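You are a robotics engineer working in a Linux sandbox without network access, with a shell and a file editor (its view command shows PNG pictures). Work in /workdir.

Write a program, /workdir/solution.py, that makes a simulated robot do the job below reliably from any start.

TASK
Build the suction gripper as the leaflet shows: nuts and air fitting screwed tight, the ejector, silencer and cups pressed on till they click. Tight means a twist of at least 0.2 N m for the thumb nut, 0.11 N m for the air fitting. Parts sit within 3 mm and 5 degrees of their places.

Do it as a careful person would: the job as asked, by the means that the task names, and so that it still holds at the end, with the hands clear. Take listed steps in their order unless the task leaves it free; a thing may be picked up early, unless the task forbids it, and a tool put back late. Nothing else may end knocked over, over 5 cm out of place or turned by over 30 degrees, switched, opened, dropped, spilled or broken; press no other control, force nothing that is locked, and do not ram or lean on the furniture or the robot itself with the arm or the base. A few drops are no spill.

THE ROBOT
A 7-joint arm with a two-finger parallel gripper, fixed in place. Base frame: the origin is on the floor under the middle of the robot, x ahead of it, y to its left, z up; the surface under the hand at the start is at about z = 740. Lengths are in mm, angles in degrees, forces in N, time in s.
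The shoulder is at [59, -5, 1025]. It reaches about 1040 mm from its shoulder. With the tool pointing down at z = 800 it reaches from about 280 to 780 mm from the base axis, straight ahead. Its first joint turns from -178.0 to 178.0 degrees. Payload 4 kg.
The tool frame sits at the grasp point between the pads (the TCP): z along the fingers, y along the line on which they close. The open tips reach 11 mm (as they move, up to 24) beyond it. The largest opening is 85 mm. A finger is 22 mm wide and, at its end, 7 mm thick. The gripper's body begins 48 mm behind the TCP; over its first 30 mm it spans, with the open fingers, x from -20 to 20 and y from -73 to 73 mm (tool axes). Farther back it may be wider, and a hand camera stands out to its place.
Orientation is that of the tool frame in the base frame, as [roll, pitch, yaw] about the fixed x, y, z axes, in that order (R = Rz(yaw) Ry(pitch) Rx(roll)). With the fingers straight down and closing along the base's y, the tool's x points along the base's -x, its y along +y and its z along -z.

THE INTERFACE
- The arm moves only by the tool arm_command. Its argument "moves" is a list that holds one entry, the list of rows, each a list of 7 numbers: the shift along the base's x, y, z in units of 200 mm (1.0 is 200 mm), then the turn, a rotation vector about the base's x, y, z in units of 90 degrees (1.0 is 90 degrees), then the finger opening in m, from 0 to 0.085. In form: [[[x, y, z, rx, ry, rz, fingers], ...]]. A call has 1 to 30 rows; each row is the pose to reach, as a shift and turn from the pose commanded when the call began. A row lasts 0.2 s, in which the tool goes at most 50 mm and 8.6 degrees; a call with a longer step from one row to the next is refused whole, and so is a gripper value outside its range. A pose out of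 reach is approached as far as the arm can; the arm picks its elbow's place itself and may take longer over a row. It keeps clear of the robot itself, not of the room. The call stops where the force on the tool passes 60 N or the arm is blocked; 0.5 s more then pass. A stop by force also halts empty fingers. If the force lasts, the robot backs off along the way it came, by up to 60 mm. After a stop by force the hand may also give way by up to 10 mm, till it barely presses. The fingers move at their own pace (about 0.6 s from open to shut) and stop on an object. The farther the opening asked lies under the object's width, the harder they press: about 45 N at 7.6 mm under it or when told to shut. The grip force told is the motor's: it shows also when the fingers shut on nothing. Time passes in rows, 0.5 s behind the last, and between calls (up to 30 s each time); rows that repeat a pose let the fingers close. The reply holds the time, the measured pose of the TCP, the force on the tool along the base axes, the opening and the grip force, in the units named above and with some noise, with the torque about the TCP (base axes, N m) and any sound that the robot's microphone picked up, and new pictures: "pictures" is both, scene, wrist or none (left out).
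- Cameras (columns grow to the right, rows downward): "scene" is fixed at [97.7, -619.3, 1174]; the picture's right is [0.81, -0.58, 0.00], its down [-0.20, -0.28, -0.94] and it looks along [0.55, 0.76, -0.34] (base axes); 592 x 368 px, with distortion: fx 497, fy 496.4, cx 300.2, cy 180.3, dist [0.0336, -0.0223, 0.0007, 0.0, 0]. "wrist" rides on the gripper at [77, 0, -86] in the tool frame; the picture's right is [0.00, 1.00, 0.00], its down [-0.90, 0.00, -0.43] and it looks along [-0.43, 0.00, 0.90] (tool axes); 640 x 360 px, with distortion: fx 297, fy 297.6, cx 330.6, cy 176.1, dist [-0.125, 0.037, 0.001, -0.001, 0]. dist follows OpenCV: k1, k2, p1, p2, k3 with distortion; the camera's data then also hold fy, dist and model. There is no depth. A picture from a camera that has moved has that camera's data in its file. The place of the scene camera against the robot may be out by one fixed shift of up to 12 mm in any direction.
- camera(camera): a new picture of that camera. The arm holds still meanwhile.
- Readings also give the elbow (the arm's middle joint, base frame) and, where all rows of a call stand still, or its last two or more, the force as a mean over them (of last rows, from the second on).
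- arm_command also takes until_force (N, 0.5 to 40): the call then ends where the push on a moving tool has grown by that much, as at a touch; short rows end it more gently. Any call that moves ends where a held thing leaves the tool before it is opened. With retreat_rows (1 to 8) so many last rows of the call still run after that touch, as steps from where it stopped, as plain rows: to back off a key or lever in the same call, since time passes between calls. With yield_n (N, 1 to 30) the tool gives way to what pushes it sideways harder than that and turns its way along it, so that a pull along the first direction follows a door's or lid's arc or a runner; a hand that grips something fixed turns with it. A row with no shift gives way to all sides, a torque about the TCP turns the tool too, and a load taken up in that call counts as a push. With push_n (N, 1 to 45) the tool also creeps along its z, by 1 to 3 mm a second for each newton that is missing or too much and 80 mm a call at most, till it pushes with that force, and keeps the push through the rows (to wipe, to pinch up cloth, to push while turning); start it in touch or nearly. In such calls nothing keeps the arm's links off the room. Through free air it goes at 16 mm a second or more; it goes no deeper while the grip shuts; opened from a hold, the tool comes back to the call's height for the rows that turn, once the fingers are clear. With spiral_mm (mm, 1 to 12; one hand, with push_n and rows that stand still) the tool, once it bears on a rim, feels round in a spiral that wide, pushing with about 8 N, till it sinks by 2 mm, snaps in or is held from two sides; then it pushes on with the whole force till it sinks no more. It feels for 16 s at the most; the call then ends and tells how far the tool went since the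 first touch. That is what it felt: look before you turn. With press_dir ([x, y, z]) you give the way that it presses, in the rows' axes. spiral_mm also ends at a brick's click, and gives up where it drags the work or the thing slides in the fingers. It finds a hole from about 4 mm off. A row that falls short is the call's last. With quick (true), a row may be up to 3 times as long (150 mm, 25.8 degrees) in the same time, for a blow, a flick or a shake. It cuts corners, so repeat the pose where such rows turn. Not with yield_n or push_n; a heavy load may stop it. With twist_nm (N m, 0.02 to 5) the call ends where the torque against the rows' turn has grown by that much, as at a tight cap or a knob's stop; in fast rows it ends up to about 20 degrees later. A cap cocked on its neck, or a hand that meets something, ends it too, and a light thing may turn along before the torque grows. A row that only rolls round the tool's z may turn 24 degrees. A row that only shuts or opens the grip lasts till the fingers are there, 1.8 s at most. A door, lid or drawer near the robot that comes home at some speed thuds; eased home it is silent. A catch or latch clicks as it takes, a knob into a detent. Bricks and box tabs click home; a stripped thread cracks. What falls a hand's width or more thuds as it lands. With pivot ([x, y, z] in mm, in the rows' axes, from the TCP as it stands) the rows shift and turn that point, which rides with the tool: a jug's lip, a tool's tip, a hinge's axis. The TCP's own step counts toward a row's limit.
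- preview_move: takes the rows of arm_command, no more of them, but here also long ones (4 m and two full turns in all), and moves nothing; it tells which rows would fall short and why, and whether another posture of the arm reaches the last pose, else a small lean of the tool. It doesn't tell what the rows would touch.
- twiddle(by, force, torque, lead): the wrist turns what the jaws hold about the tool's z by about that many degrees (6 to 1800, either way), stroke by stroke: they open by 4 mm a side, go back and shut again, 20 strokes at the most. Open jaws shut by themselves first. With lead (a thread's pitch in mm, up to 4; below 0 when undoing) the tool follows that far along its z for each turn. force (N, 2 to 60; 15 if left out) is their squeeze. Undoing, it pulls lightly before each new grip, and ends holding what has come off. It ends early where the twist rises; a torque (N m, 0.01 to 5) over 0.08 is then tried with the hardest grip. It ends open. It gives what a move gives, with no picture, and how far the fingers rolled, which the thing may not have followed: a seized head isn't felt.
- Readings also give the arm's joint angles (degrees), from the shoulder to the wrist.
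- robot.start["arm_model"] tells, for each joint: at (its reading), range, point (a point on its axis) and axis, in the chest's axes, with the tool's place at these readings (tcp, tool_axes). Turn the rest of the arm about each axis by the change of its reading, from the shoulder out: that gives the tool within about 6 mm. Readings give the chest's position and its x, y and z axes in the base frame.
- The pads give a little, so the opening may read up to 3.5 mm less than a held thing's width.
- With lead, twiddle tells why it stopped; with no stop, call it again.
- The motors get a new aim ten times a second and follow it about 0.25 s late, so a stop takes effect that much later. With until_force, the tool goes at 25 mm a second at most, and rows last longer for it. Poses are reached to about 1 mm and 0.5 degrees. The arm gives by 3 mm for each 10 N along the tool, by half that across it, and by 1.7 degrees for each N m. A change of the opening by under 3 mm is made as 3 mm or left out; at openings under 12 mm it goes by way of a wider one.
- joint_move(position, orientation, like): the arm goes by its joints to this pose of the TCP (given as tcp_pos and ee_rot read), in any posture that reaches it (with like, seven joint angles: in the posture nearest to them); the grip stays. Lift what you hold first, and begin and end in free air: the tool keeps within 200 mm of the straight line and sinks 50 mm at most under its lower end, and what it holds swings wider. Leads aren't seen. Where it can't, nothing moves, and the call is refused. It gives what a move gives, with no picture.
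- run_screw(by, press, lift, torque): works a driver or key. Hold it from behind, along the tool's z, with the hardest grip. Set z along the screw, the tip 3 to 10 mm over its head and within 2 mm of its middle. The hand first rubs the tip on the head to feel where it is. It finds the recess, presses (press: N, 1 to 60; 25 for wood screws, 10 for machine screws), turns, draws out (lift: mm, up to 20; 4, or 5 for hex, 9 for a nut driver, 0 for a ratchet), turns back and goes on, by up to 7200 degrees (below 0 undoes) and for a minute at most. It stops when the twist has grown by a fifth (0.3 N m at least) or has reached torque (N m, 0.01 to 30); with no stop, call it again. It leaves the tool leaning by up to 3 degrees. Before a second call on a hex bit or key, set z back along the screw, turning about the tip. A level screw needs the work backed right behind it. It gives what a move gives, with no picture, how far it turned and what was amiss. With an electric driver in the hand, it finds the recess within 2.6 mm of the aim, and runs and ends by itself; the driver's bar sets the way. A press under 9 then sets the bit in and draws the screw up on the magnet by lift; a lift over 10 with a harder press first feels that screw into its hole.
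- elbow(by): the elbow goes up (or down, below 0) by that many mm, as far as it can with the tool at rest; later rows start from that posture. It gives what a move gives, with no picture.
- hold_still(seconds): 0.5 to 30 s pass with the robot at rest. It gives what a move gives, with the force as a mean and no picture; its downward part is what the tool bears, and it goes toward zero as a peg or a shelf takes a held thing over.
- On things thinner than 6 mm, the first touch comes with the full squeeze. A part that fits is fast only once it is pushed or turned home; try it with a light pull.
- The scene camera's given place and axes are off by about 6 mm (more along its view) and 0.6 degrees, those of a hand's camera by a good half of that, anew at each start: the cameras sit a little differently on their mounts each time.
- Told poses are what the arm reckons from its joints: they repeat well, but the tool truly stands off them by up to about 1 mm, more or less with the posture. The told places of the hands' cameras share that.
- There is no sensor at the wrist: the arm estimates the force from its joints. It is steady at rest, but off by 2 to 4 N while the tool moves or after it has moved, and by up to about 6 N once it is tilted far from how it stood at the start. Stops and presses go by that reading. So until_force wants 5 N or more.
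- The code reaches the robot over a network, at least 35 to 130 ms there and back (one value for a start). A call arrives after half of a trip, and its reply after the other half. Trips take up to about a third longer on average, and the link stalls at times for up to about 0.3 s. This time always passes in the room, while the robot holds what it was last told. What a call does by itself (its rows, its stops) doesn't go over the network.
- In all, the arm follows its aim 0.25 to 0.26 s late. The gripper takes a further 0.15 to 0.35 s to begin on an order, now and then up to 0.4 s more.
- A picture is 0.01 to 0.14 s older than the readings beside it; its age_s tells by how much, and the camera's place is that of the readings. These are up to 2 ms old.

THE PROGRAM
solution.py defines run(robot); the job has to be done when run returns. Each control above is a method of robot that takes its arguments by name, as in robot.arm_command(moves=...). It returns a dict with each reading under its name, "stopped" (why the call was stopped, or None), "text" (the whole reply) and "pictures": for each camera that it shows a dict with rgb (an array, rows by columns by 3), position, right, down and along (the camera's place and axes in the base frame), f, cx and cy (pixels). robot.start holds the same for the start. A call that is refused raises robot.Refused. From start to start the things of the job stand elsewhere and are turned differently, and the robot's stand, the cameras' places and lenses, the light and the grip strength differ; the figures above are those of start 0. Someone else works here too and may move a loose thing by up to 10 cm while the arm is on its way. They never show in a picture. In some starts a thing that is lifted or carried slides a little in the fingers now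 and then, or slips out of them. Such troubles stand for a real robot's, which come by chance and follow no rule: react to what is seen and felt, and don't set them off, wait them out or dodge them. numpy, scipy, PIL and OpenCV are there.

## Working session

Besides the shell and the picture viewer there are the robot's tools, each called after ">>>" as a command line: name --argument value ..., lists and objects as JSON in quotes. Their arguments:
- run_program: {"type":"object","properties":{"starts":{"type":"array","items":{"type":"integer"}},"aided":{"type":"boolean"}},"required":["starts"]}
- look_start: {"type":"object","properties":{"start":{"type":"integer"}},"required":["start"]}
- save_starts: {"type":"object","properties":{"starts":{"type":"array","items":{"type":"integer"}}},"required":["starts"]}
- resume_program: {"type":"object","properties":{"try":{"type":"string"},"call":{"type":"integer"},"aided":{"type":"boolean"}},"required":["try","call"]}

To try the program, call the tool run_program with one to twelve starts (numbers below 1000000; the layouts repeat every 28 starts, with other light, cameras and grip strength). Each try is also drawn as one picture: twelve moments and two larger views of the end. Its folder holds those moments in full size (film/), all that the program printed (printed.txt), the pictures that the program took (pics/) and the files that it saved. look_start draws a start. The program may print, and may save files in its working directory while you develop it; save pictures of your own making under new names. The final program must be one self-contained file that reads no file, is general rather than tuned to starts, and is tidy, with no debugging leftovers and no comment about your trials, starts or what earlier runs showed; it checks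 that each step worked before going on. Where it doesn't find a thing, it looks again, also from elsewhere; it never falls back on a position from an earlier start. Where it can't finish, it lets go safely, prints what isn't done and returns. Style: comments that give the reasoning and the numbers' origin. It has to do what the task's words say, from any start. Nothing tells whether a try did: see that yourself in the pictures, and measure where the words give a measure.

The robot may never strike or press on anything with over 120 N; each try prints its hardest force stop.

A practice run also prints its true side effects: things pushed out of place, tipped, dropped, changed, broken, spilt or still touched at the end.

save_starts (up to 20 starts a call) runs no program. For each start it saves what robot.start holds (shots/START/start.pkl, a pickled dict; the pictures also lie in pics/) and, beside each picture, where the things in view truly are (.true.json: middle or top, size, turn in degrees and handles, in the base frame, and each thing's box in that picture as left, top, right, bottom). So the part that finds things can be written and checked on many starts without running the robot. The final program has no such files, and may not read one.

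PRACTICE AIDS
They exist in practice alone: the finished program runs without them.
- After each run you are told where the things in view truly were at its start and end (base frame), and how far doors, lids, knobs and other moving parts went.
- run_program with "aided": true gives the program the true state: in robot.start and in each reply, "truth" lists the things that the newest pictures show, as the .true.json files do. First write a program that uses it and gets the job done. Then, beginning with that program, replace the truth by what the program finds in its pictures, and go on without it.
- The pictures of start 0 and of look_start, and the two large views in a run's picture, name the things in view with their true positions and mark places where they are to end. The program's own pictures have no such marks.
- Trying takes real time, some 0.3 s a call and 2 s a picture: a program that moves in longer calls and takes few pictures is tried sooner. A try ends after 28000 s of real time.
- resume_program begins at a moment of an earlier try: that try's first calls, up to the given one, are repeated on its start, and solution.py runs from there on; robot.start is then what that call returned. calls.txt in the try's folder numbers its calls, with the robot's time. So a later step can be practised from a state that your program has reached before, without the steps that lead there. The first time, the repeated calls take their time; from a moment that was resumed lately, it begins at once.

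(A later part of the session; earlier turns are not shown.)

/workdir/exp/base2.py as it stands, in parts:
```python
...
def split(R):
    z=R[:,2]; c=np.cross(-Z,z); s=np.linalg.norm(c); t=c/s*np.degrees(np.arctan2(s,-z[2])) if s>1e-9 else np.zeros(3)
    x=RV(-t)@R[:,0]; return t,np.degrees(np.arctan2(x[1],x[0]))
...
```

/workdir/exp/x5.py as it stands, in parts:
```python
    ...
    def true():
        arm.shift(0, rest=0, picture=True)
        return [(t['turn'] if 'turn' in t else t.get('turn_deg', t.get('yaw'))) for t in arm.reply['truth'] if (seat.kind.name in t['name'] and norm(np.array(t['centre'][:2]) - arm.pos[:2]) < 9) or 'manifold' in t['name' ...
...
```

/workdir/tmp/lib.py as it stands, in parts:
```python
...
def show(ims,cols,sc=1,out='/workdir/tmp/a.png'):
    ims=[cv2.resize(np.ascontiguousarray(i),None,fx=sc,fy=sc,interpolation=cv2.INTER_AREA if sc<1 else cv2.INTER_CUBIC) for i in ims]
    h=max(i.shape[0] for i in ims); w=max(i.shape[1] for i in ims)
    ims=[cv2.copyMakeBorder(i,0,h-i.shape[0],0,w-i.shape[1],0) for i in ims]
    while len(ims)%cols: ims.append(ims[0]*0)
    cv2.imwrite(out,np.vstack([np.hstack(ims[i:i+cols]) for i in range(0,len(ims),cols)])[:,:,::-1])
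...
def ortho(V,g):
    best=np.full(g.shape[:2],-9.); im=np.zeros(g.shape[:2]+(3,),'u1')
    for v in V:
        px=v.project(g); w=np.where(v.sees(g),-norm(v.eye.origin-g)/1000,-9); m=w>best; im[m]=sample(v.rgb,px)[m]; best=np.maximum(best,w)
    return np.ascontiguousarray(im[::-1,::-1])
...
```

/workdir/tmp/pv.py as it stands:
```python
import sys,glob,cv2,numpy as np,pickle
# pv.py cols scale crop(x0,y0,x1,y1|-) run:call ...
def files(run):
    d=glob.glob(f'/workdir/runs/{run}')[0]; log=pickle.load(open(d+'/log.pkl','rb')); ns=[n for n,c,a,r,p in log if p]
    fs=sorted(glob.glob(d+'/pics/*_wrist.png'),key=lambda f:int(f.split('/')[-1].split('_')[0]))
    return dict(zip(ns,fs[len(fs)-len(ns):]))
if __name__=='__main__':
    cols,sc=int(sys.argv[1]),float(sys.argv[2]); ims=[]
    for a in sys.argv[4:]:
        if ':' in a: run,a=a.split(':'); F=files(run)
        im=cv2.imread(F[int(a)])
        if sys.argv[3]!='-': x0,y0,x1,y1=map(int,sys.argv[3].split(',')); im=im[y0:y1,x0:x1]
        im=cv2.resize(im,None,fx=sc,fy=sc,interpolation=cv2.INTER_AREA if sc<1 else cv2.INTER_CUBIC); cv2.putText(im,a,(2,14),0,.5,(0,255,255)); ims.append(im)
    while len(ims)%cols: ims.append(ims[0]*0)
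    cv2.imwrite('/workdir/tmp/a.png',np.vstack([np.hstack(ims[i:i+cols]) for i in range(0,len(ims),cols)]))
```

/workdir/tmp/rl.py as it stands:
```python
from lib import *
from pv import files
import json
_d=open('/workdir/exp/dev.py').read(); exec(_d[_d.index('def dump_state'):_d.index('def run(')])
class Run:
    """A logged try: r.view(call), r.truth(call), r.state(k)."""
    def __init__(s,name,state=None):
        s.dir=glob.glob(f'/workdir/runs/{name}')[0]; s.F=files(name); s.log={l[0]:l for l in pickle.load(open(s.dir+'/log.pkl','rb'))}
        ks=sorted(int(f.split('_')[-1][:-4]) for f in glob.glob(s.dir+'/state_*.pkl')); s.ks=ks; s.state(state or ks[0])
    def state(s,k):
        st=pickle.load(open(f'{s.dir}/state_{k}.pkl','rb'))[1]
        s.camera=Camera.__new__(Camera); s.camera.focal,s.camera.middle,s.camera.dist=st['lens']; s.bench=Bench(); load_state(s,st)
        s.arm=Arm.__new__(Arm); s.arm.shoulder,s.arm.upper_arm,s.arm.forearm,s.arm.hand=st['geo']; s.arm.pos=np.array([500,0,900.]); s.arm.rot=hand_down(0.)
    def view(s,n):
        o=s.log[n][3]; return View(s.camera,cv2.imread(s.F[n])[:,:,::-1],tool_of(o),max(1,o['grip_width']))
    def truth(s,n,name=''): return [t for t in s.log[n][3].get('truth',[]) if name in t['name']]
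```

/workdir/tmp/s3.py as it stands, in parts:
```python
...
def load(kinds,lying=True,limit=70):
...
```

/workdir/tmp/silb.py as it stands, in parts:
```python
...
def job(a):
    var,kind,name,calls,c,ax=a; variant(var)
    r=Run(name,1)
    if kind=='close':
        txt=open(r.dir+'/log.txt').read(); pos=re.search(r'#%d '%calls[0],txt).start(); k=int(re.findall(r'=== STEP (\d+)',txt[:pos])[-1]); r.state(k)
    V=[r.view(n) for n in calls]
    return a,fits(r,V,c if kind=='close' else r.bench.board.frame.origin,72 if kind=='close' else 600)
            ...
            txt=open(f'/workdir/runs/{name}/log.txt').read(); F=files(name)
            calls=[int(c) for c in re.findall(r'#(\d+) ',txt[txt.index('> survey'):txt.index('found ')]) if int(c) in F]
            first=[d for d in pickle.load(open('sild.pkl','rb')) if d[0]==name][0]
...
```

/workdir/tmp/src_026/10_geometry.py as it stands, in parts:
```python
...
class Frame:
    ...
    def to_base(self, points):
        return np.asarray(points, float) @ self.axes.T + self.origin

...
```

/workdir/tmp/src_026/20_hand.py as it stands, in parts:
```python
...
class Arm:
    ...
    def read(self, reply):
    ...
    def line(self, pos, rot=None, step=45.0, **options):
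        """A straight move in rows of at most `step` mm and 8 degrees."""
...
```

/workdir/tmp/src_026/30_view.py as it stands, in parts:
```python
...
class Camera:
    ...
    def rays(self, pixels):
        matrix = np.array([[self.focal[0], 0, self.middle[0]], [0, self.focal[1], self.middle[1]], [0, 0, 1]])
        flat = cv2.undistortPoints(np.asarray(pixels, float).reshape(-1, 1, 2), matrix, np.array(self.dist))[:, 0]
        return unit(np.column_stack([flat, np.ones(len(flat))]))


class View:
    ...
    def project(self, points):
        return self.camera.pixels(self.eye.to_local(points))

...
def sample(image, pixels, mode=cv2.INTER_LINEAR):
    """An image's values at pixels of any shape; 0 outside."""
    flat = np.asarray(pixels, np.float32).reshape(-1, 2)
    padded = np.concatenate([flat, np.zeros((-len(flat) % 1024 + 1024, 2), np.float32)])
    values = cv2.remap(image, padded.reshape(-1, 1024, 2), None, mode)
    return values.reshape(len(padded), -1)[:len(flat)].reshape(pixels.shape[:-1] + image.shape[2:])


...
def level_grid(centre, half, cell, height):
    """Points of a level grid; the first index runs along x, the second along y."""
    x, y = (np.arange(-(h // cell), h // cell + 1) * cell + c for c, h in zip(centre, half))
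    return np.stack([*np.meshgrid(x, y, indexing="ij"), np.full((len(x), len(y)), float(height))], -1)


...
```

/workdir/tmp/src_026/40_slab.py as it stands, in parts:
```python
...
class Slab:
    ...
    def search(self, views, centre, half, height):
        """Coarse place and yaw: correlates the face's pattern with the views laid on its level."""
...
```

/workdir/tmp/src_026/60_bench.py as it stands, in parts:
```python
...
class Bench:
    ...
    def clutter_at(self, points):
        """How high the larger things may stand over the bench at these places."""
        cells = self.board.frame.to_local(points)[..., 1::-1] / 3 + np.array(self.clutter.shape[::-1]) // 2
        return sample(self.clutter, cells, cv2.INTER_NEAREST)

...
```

View /workdir/tmp/a.png

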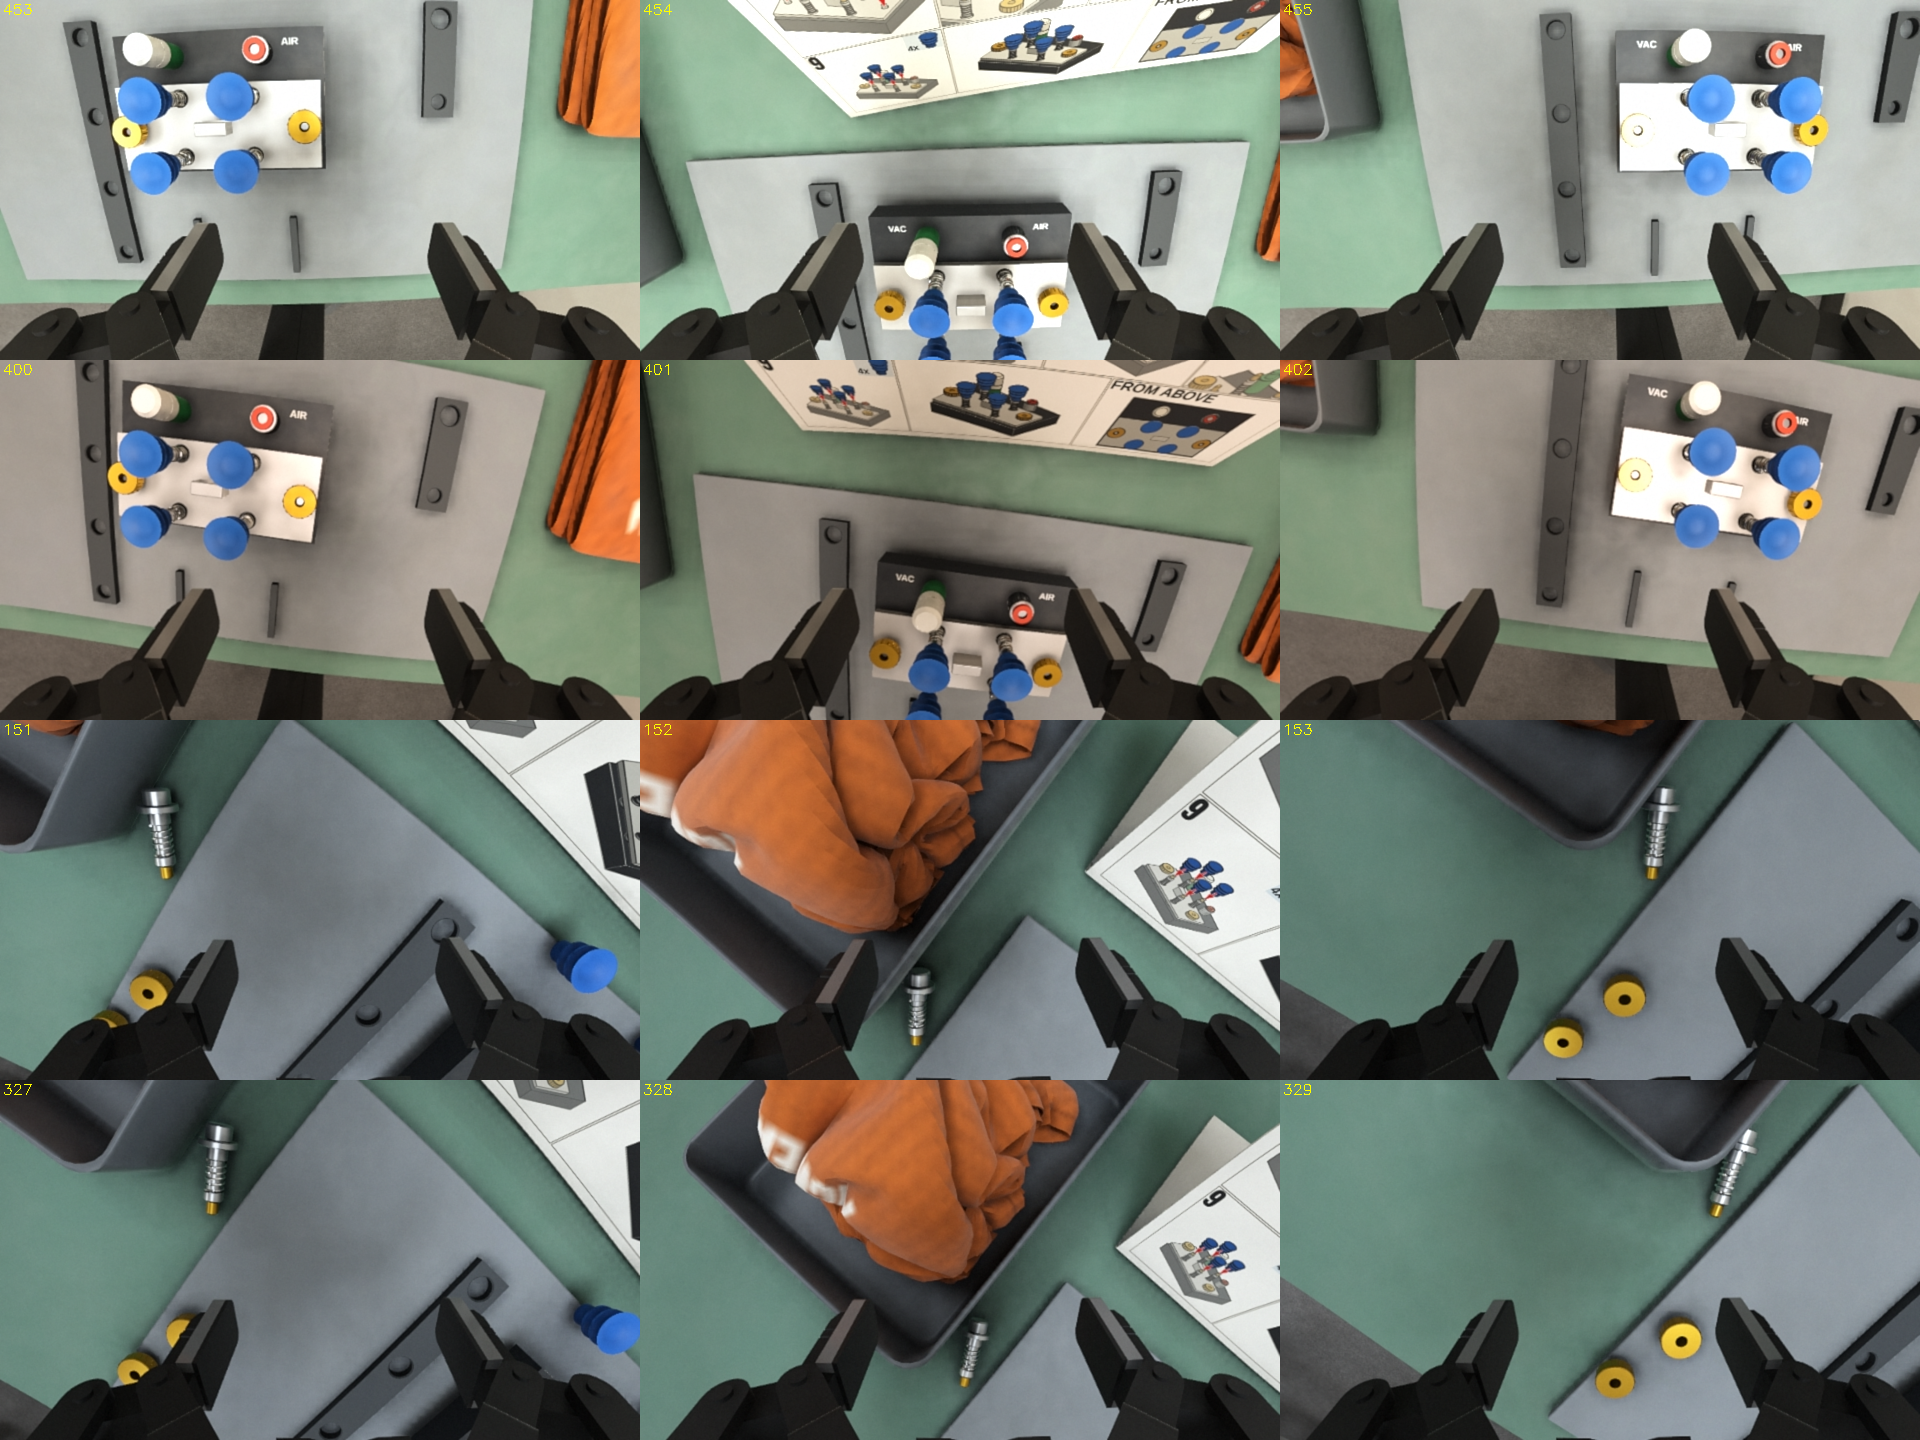

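```bash
cd /workdir && python3 - <<'E'
import json,glob
seen={}
for f in sorted(glob.glob('shots/*/**/*.true.json',recursive=True)):
    d=json.load(open(f)); L=d if isinstance(d,list) else d.get('things',d)
    for t in L:
        seen.setdefault(t['name'],[]).append((f.split('/')[1],t))
for k,v in seen.items(): print(k,len(v),v[0][1] if not any(s in k for s in ('filter','stem','nut','cup','fitting','ejector','silencer')) else '')
E
cat tmp/mc.py
```

```text
gripper manifold 52 {'name': 'gripper manifold', 'centre': [654.0, 30.0, 778.0], 'size': [190.0, 126.0, 57.0], 'yaw': -90.0, 'tilt': 0, 'foot_top_z': [750.0, 807.0], 'box': [281, 193, 398, 259]}
bronze filter 208 
cup stem 208 
clamp plate 52 {'name': 'clamp plate', 'centre': [493.0, 30.0, 770.0], 'size': [184.0, 76.0, 24.0], 'yaw': -90.0, 'tilt': 0, 'foot_top_z': [758.0, 782.0], 'box': [219, 226, 314, 284]}
thumb nut 104 
air fitting 52 
ejector cartridge 52 
silencer 52 
suction cup 52 
# Monte Carlo: parts lying close round the clamped manifold
from rl import *
import time
r=Run('019_start68',12); b=r.bench; arm=r.arm; b.loose=[]
p=Part(FITTING,[467.9,124.7,760.2],[-.15,-.99,.01]); b.loose=[p]
g=plan_grasp(Room(arm,b,p.centre,leave_out=(p,)),p,[]); print(brief(g))
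held=p.to_local(Frame(g.pos,g.rot)); held.axis=np.round(held.axis); b.loose=[]; print(brief(plan_put_down(arm,b,held,g)))
rng=np.random.default_rng(int(sys.argv[1])); M=b.manifold.frame
for i in range(int(sys.argv[2])):
    kind=[FITTING,EJECTOR,SILENCER,CUP,NUT][rng.integers(5)]
    stands=kind is NUT or kind is CUP and rng.random()<.6
    axis=UP if stands else heading(rng.uniform(0,360)); gap=rng.uniform(0,25); side=rng.choice(4,p=[.35,.35,.15,.15])
    n=np.array([[0,-1,0],[0,1,0],[1,0,0],[-1,0,0]][side]); t=np.array([n[1],n[0],0])
    p=Part(kind,[0,0,0],axis); ext=np.max(-(p.surface(2)@(M.axes@n)))
    loc=n*(abs(n[:2])@b.manifold.half+gap+ext)+t*rng.uniform(-1,1)*(abs(t[:2])@b.manifold.half)
    c=M.to_base(loc); c[2]=b.level+10+(kind.length/2 if stands else kind.radius); p.centre=c; b.loose=[p]
    g=plan_grasp(Room(arm,b,p.centre,leave_out=(p,)),p,[])
    if g is None or g.cost>30: print(kind.name,'stands' if stands else f'ang{angle(axis,M.axes@t):.0f}','side',side,f'along{loc@t:.0f} gap{gap:.0f}',brief(g))
```

```bash
cd /workdir && python3 tmp/pv.py 3 1 - 026_start228:13 14 15 16 21 22 139 140 141; ls runs/026_start228/film
```

```text
00_0s.png
01_34s.png
02_97s.png
03_132s.png
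04_172s.png
05_216s.png
06_293s.png
07_366s.png
08_453s.png
09_563s.png
10_738s.png
11_871s.png
```

View /workdir/tmp/a.png

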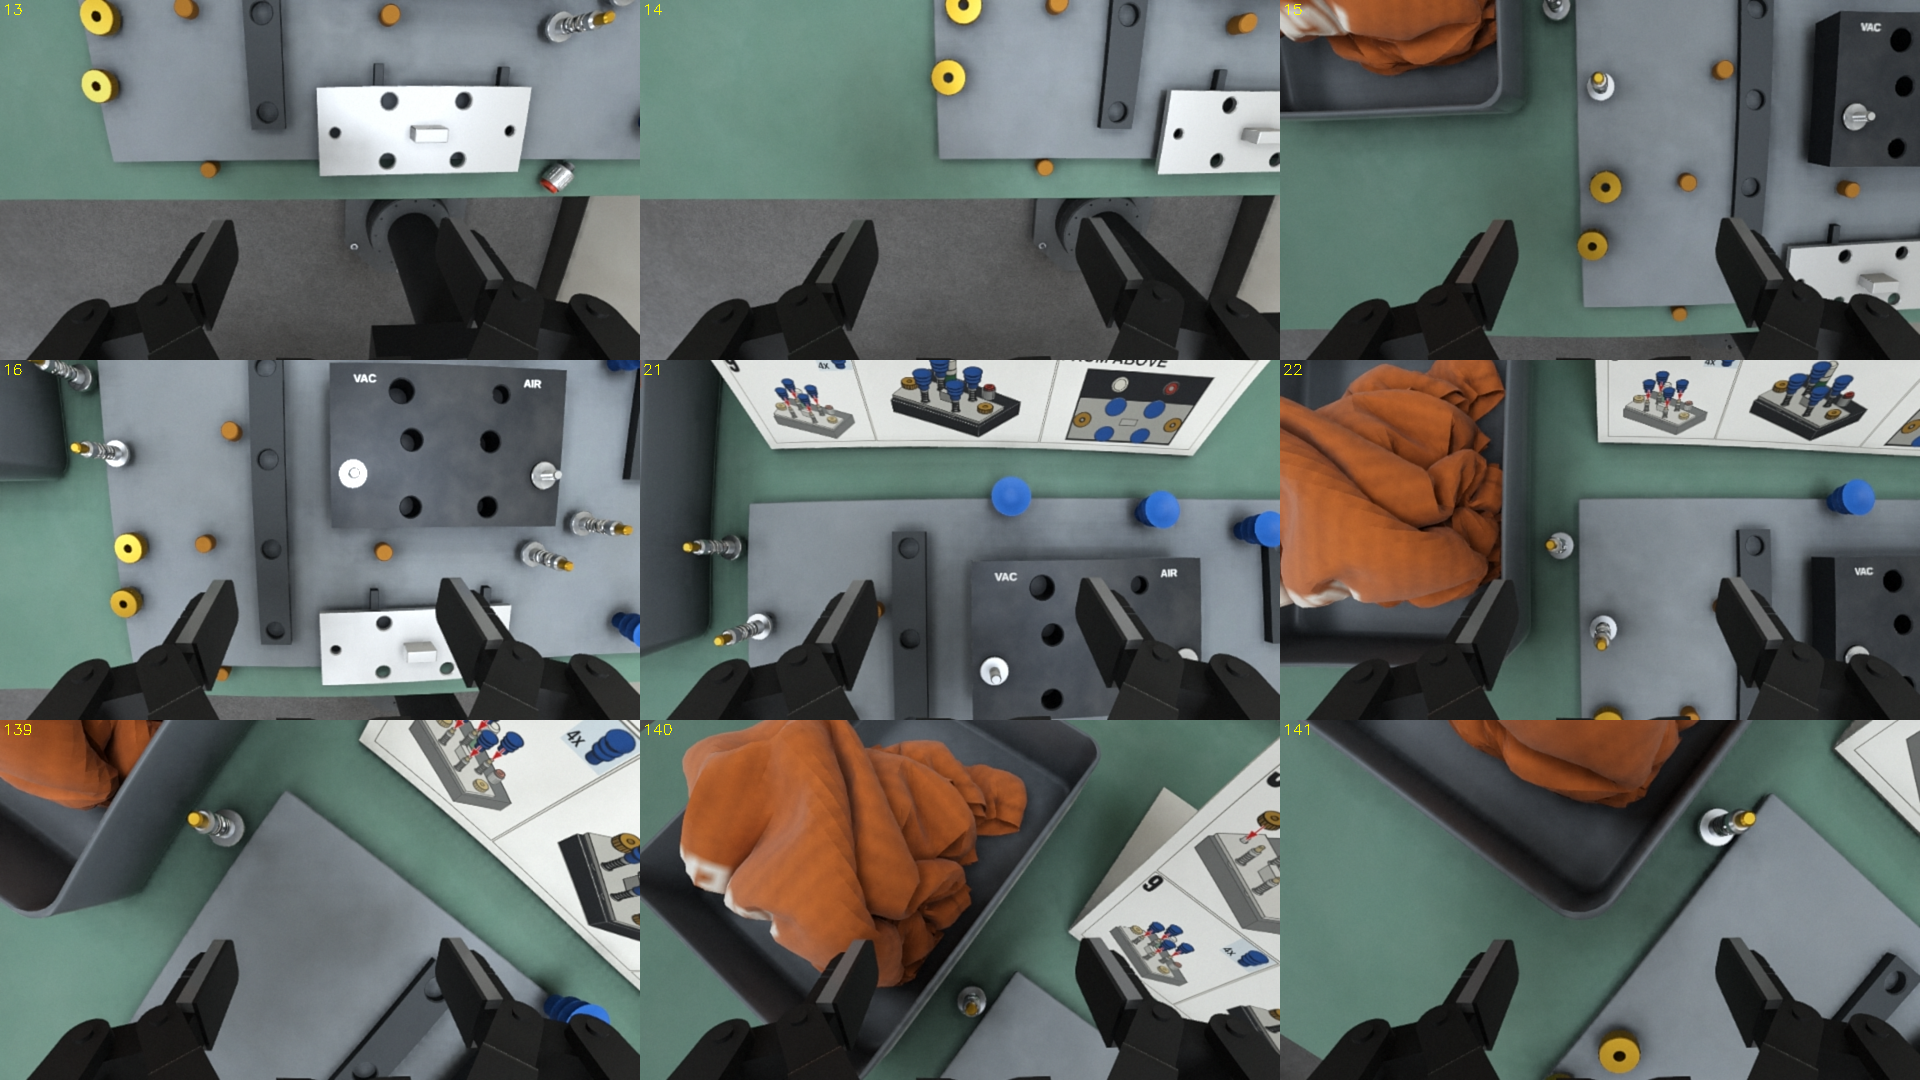

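```bash
cd /workdir/tmp && cat > bin1.py <<'E'
from rl import *
r=Run('026_start228',1); b=r.bench
print(b.board.frame.origin,b.board.frame.yaw,b.level)
def tri(obs):
    A=np.zeros((3,3)); y=np.zeros(3)
    for n,px in obs:
        v=r.view(n); d=v.camera.rays([px])[0]@v.eye.axes.T; P=np.eye(3)-np.outer(d,d); A+=P; y+=P@v.eye.origin
    return np.linalg.solve(A,y)
print('near corner',tri([(139,(42,196)),(141,(297,197)),(153,(298,126)),(151,(32,131))]))
ims=[]
for n in (15,22,139,140,141,152):
    v=r.view(n); print(n,v.eye.origin.round())
    for z in (740,830,850):
        g=level_grid((740,590),(190,130),1,z); im=sample(v.rgb,v.project(g)); im=(255*(im/255)**0.7).astype('u1')
        im=np.ascontiguousarray(im[::-1,::-1])
        for yy in range(480,720,20): cv2.line(im,(720-yy,0),(720-yy,381 if yy%100==0 else 12),(255,0,0),1)
        for xx in range(560,930,20): cv2.line(im,(0,930-xx),(261 if xx%100==0 else 12,930-xx),(255,0,0),1)
        cv2.putText(im,f'{n} z{z}',(20,30),0,0.5,(255,255,0)); ims.append(im)
show([ims[i*3+j] for j in range(3) for i in range(6)],6)
E
python3 bin1.py
```

```text
[607.92 180.24 749.78] 0.013546868311764286 739.781764637599
near corner [639.83 545.62 800.36]
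15 [ 623.  460. 1021.]
22 [ 726.  461. 1018.]
139 [753. 440. 943.]
140 [ 755.  524. 1006.]
141 [672. 549. 943.]
152 [743. 521. 971.]
```

View /workdir/tmp/a.png

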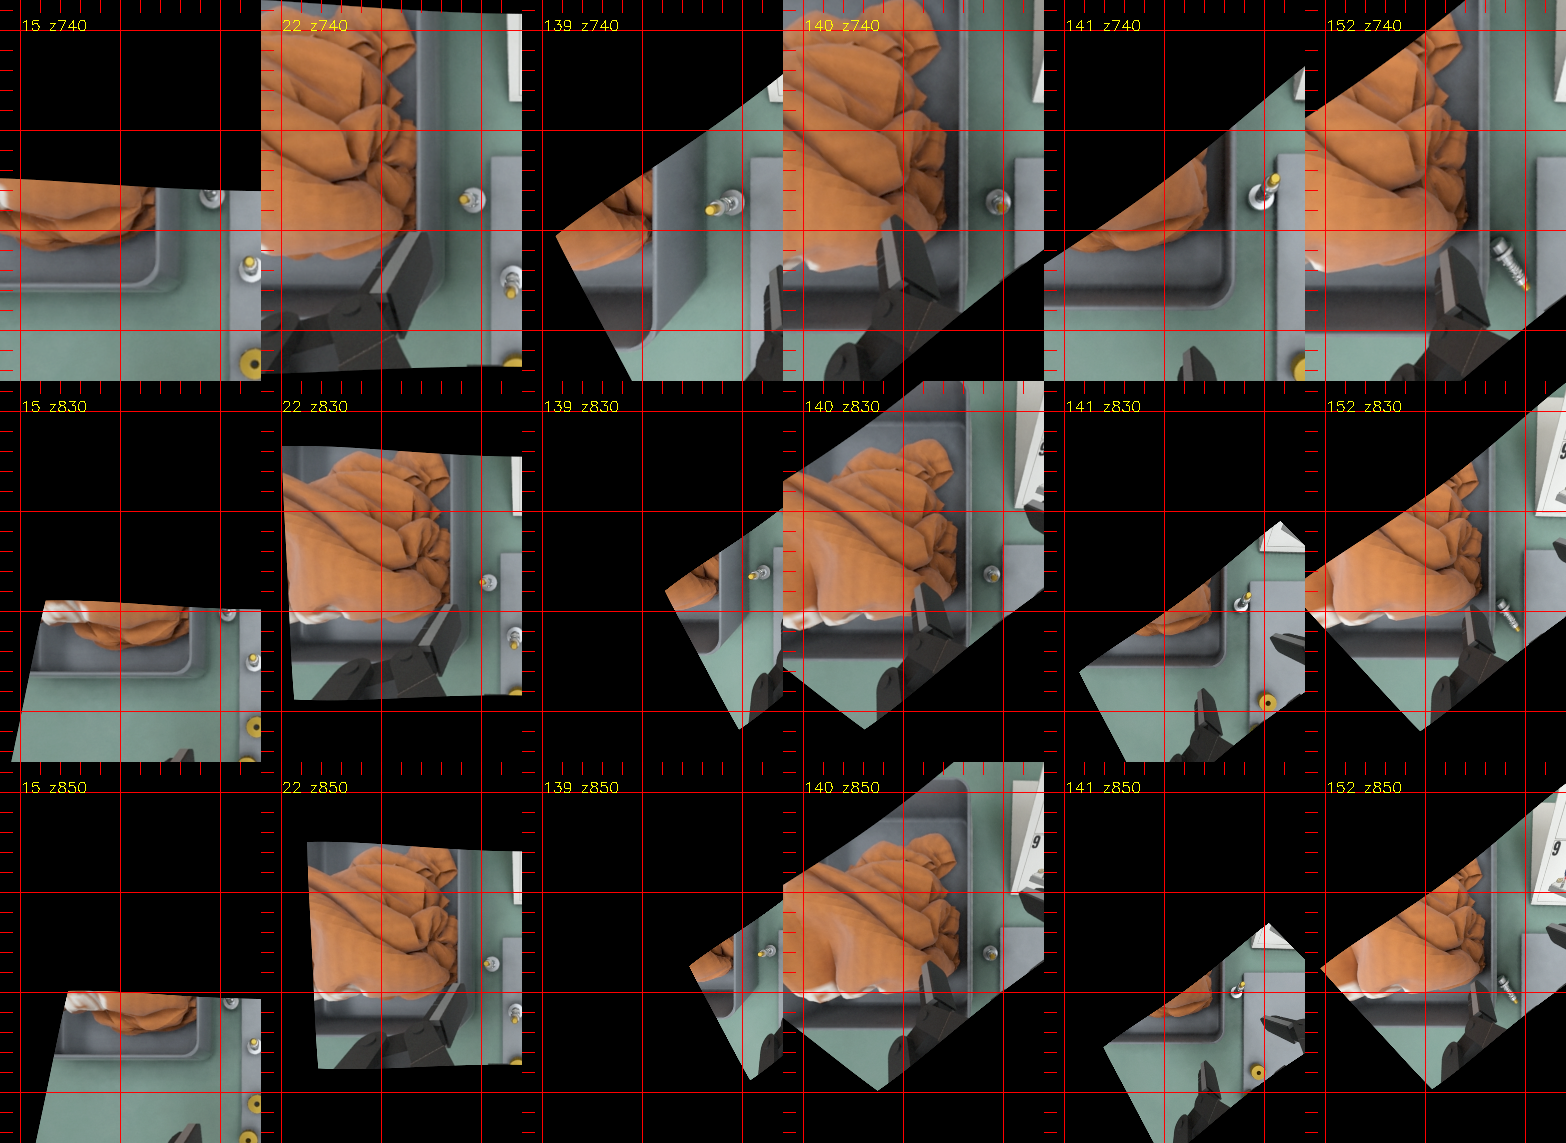

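```bash
cd /workdir/tmp && cat > bin2.py <<'E'
from rl import *
import re
ims=[]
for d in sorted(glob.glob('/workdir/runs/02[3-6]_start*')):
    name=os.path.basename(d)
    try: r=Run(name,1)
    except Exception: continue
    b=r.bench; F=b.board.frame
    ys=np.arange(300,440,1.); out=[]
    for x in (60,100,150):
        h=b.clutter_at(F.to_base(np.column_stack([0*ys+x,ys,0*ys]))); out.append(int(ys[np.argmax(h>0)]-310) if h.any() else -1)
    xs=np.arange(-60,120,1.); h=b.clutter_at(F.to_base(np.column_stack([xs,0*xs+420,0*xs])))
    print(name,int(name.split('start')[1])%28,out,xs[np.argmax(h>0)],end=' | ')
    if len(ims)<12 and name[2] in '6':
        txt=open(d+'/log.txt').read()
        calls=[int(c) for c in re.findall(r'#(\d+) ',txt[txt.index('> survey'):txt.index('found ')]) if int(c) in r.F]
        g=F.to_base(level_grid((50,0),(300,480),2,-10)); im=ortho([r.view(n) for n in calls],g)
        m=(b.clutter_at(g)>0)[::-1,::-1].astype('u1'); im[m!=cv2.erode(m,np.ones((3,3),'u1'))]=(255,0,255); cv2.putText(im,name,(5,15),0,0.5,(255,255,0)); ims.append(im)
show(ims,4)
E
python3 bin2.py
```

```text
024_start168 0 [61, 58, 55] 38.0 | 024_start169 1 [58, 55, 55] 35.0 | 024_start171 3 [61, 58, 58] 35.0 | 024_start174 6 [61, 58, 58] 35.0 | 024_start175 7 [58, 55, 55] 35.0 | 024_start181 13 [58, 55, 61] 35.0 | 024_start184 16 [58, 58, 55] 38.0 | 024_start186 18 [61, 55, 55] 35.0 | 024_start190 22 [58, 55, 58] 35.0 | 024_start192 24 [61, 58, 58] 35.0 | 024_start194 26 [58, 58, 58] 35.0 | 024_start203 7 [61, 55, 58] 38.0 | 025_start196 0 [61, 58, 55] 38.0 | 025_start197 1 [61, 58, 58] 38.0 | 025_start199 3 [61, 58, 58] 35.0 | 025_start206 10 [61, 61, 61] 35.0 | 025_start207 11 [61, 58, 58] 35.0 | 025_start208 12 [58, 58, 58] 35.0 | 025_start209 13 [61, 55, 58] 35.0 |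 025_start211 15 [55, 58, 52] 38.0 | 025_start213 17 [58, 55, 58] 35.0 | 025_start218 22 [58, 55, 55] 35.0 | 025_start220 24 [58, 55, 55] 35.0 | 025_start223 27 [40, 37, 37] 41.0 | 026_start148 8 [52, 52, 52] 20.0 | 026_start207 11 [61, 58, 58] 35.0 | 026_start208 12 [58, 58, 55] 35.0 | 026_start226 2 [61, 52, 49] 47.0 | 026_start228 4 [58, 58, 55] 35.0 | 026_start229 5 [61, 58, 55] 32.0 | 026_start233 9 [61, 55, 58] 32.0 | 026_start238 14 [58, 58, 55] 35.0 | 026_start243 19 [58, 55, 55] 35.0 | 026_start244 20 [61, 58, 58] 32.0 | 026_start245 21 [58, 55, 58] 35.0 | 026_start247 23 [61, 58, 55] 38.0 | 
```

View /workdir/tmp/a.png

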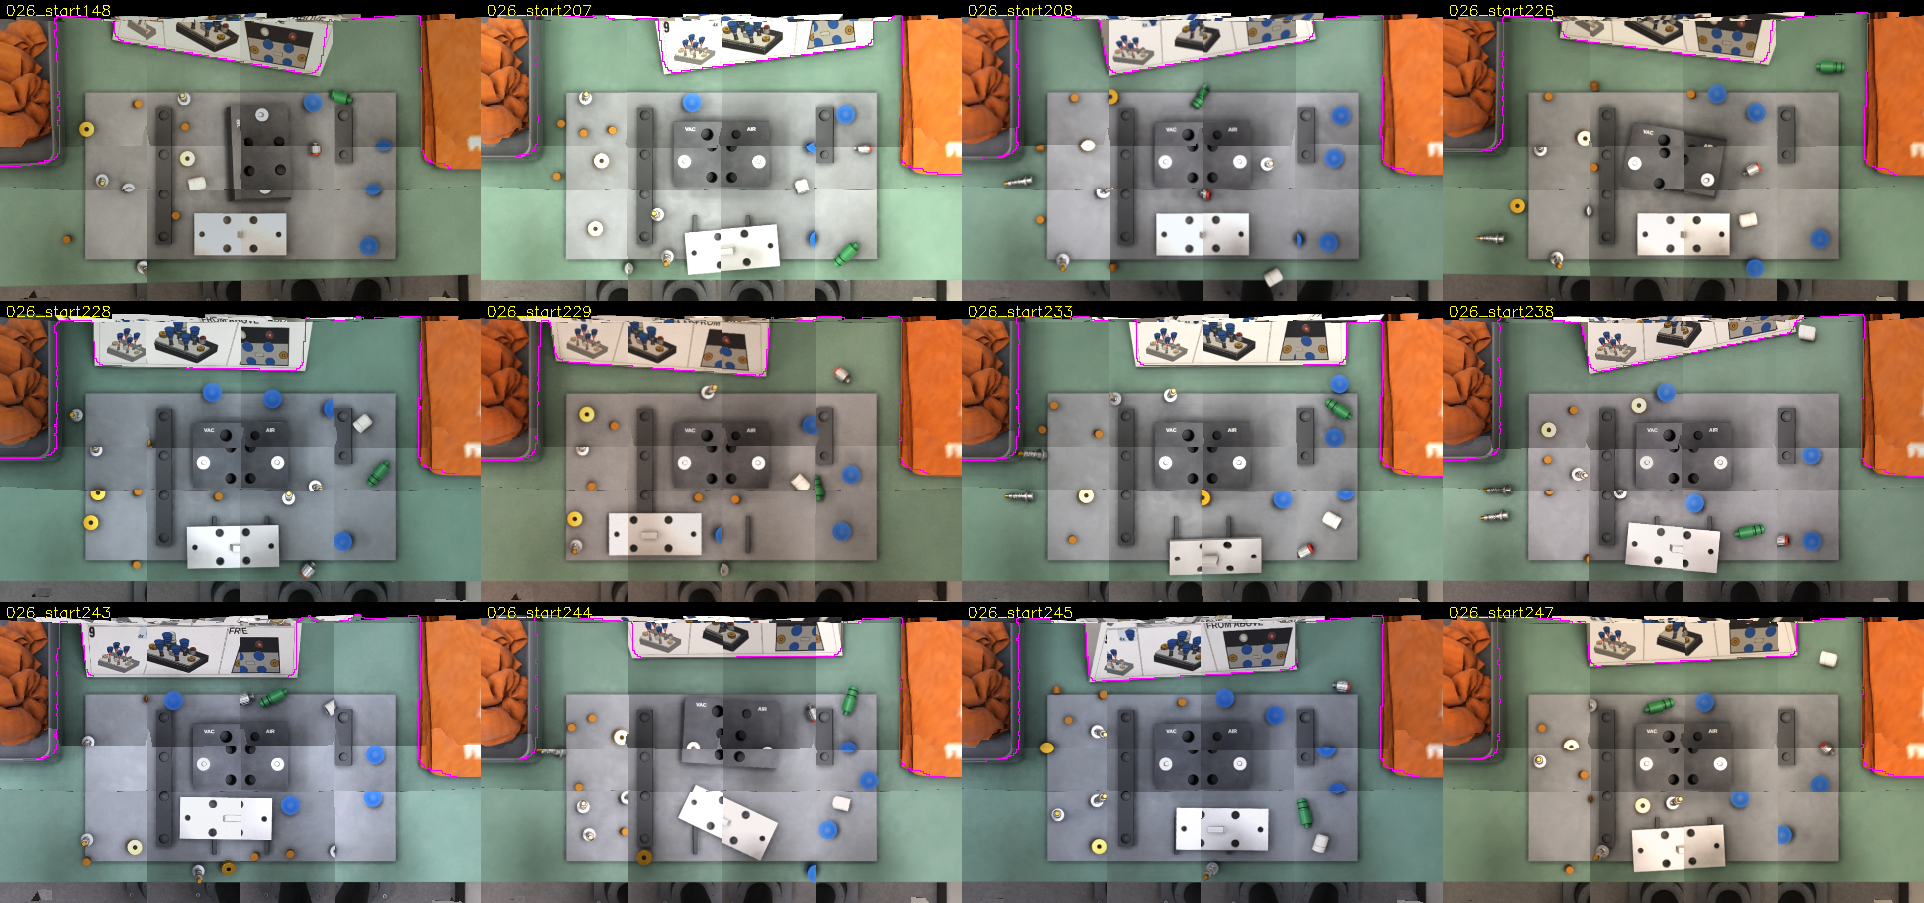

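```bash
cd /workdir && python3 - <<'E'
import glob,re
for d in sorted(glob.glob('runs/02[0-6]_start*')):
    try: L=open(d+'/log.txt').read().split('\n')
    except: continue
    for i,l in enumerate(L):
        if '!! take' in l and '228' not in d:
            call=[x for x in L[:i] if re.match(r'\s*#\d',x)][-1]; g=[x for x in L[:i] if 'in_the_way' in x or 'plan_grasp' in x][-1]
            p=[x for x in L[:i] if '> in_the_way' in x][-1]
            print(d[5:],re.search(r'#\d+',call).group(),re.search(r' w[\d.]+',call).group(),l.strip()[16:40],re.sub(r'\s+',' ',p)[14:130])
E
```

```text
020_start20 #29  w0.0 the fingers do not hold  <filter [541. 313.3 755.6] ax[ 0 0 100] s0.40> <G0 [541. 313.3 778.8] lean0 yaw-30 w16/29 c0.0 d0.0>
020_start21 #180  w0.0 the fingers do not hold  <filter [557.2 148.3 794.9] ax[ 0 0 100] s0.38> <G0 [557.2 148.3 818.1] lean0 yaw-45 w16/29 c0.0 d0.0>
020_start21 #204  w19.2 the fingers do not hold  <filter [538.6 19.6 757.2] ax[25 12 96] s0.30> <G1 [543.7 22.1 776.9] lean4 yaw27 w16/29 c13.3 d0.9>
020_start22 #94  w0.0 the fingers do not hold  <filter [762.8 187.4 756.9] ax[ 0 0 100] s0.47> <G1 [763.6 186.9 777.7] lean20 yaw-30 w16/29 c14.3 d0.5>
020_start23 #408  w0.0 the fingers do not hold  <cup [754.4 30.8 764.6] ax[ 0 0 100] s0.53> <G0 [754.4 30.8 785. ] lean0 yaw-15 w32/45 c1.5 d0.0>
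020_start25 #149  w0.0 the fingers do not hold  <stem [703.6 -69.2 779.1] ax[ 0 0 100] s0.50> <G0 [703.6 -69.2 798.4] lean0 yaw30 w12/25 c0.0 d0.0>
020_start25 #392  w0.0 the fingers do not hold  <silencer [ 450.9 -146.9 761.9] ax[-91 40 -1] s0.35> <G2 [ 450.8 -146.9 777.9] lean0 yaw-24 w23/36 c24.0 d0.0>
020_start26 #79  w25.2 the hand met something') <stem [692.8 -37.3 778.3] ax[ 0 0 100] s0.57> <G0 [692.8 -37.3 797.6] lean0 yaw-0 w12/25 c0.0 d0.0>
020_start64 #81  w0.0 the fingers do not hold  <filter [482.3 315. 756.7] ax[ 0 0 100] s0.40> <G1 [482.3 309.4 777.2] lean10 yaw90 w16/29 c16.4 d0.1>
020_start96 #43  w0.0 the fingers do not hold  <filter [420.7 451.6 746.9] ax[ 0 0 100] s0.45> <G0 [420.7 451.6 770.1] lean0 yaw90 w16/29 c7.0 d0.0>
020_start96 #199  w24.4 the hand met something') <stem [498.2 494.6 749.2] ax[-18 97 -18] s0.21> <G2 [500.1 484.9 767.4] lean40 yaw101 w12/25 c25.3 d0.0>
021_start117 #360  w0.0 the fingers do not hold  <cup [713.3 -89.7 765.3] ax[ 0 0 100] s0.52> <G0 [713.3 -89.7 785.7] lean0 yaw-105 w32/45 c0.0 d0.0>
021_start123 #55  w0.0 the fingers do not hold  <filter [695.5 256.5 756.8] ax[ 0 0 100] s0.54> <G0 [695.5 256.5 780.3] lean0 yaw-60 w15/28 c0.8 d0.0>
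021_start124 #160  w25.3 the hand met something') <stem [499.1 494.7 749.3] ax[-23 96 -18] s0.26> <G2 [501.5 485. 767.5] lean40 yaw104 w12/25 c25.3 d0.0>
022_start141 #258  w0.0 the fingers do not hold  <air fitting [ 574.9 -245.6 760.9] ax[100 -2 -1] s0.43> <G1 [ 583.3 -245.7 779.3] lean30 yaw-1 w21/34 c17.2 d0.0>
022_start142 #279  w0.0 the fingers do not hold  <silencer [ 466.1 -144.8 761.6] ax[-21 98 3] s0.35> <G1 [ 464.3 -136.5 777.5] lean28 yaw102 w23/36 c14.2 d0.0>
022_start143 #355  w10.8 the fingers do not hold  <air fitting [ 715.3 -225.5 761.6] ax[-100 8 4] s0.42> <G1 [ 706.1 -224.7 779.4] lean28 yaw175 w21/34 c15.5 d0.0>
022_start143 #412  w35.3 the hand met something') <ejector [ 780. -347.9 751.4] ax[-86 -51 2] s0.45> <G1 [ 770.6 -353.5 766.3] lean49 yaw31 w22/35 c39.4 d0.0>
022_start147 #676  w17.7 the fingers do not hold  <thumb nut [623.7 216.7 757.1] ax[ 0 0 100] s0.40> <G0 [623.7 216.7 779.3] lean0 yaw-75 w27/40 c0.0 d0.0>
024_start171 #146  w0.0 the fingers do not hold  <thumb nut [555.2 201.4 756.6] ax[ 0 0 100] s0.56> <G0 [555.2 201.4 778.8] lean0 yaw-75 w28/41 c0.0 d0.0>
024_start171 #240  w35.3 the hand met something') <ejector [ 779.5 -347.7 750.6] ax[-86 -51 1] s0.53> <G1 [ 770. -353.3 765.4] lean49 yaw31 w22/35 c39.4 d0.0>
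024_start184 #182  w0.0 the fingers do not hold  <thumb nut [731.5 232.9 756.9] ax[ 0 0 100] s0.59> <G0 [731.5 232.9 779.1] lean0 yaw-90 w28/41 c2.5 d0.0>
024_start192 #172  w0.0 the fingers do not hold  <thumb nut [417.9 294.9 756.8] ax[ 0 0 100] s0.53> <G0 [417.9 294.9 779. ] lean0 yaw-60 w28/41 c0.0 d0.0>
025_start199 #226  w35.2 the hand met something') <ejector [ 779.6 -347.3 751.1] ax[-86 -51 3] s0.47> <G1 [ 770.3 -352.9 766.1] lean48 yaw31 w22/35 c39.4 d0.0>
025_start208 #30  w0.0 the fingers do not hold  <filter [661.1 388.5 757. ] ax[ 0 0 100] s0.51> <G0 [661.1 388.5 780.5] lean0 yaw-75 w15/28 c2.9 d0.0>
025_start211 #55  w0.0 the fingers do not hold  <filter [795. 208.4 756. ] ax[ 0 0 100] s0.56> <G0 [789. 206.8 781.5] lean15 yaw15 w15/28 c0.3 d0.0>
025_start211 #261  w0.0 the fingers do not hold  <air fitting [566.5 364.6 765.2] ax[ 0 0 100] s0.45> <G0 [566.5 364.6 793.3] lean0 yaw-60 w21/34 c0.0 d0.0>
025_start213 #163  w0.0 the fingers do not hold  <thumb nut [394. 281. 757.1] ax[ 0 0 100] s0.58> <G0 [394. 281. 779.3] lean0 yaw75 w28/41 c0.0 d0.0>
025_start218 #235  w0.0 the fingers do not hold  <thumb nut [515.8 416.1 756.6] ax[ 0 0 100] s0.59> <G0 [515.8 416.1 778.8] lean0 yaw-60 w28/41 c0.0 d0.0>
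025_start220 #262  w0.0 the fingers do not hold  <ejector [ 533.8 -206.4 760.3] ax[-17 98 -4] s0.48> <G1 [ 532.2 -197.4 776.3] lean42 yaw100 w22/35 c13.1 d0.0>
026_start207 #54  w0.0 the fingers do not hold  <filter [696. 257.4 757.4] ax[ 0 0 100] s0.57> <G0 [696. 257.4 780.9] lean0 yaw-60 w15/28 c0.9 d0.0>
026_start208 #107  w19.2 the fingers do not hold  <filter [511.4 376.1 757. ] ax[ 0 0 100] s0.45> <G0 [511.4 376.1 780.5] lean0 yaw-0 w15/28 c0.0 d0.0>
026_start208 #182  w25.2 the hand met something') <stem [498. 495. 749.2] ax[-16 97 -16] s0.17> <G2 [499.6 484.9 767.1] lean41 yaw99 w12/25 c25.9 d0.0>
026_start247 #190  w0.0 the fingers do not hold  <thumb nut [672.5 308.7 756.8] ax[ 0 0 100] s0.52> <G0 [672.5 308.7 779.1] lean0 yaw-75 w28/41 c0.8 d0.0>
```

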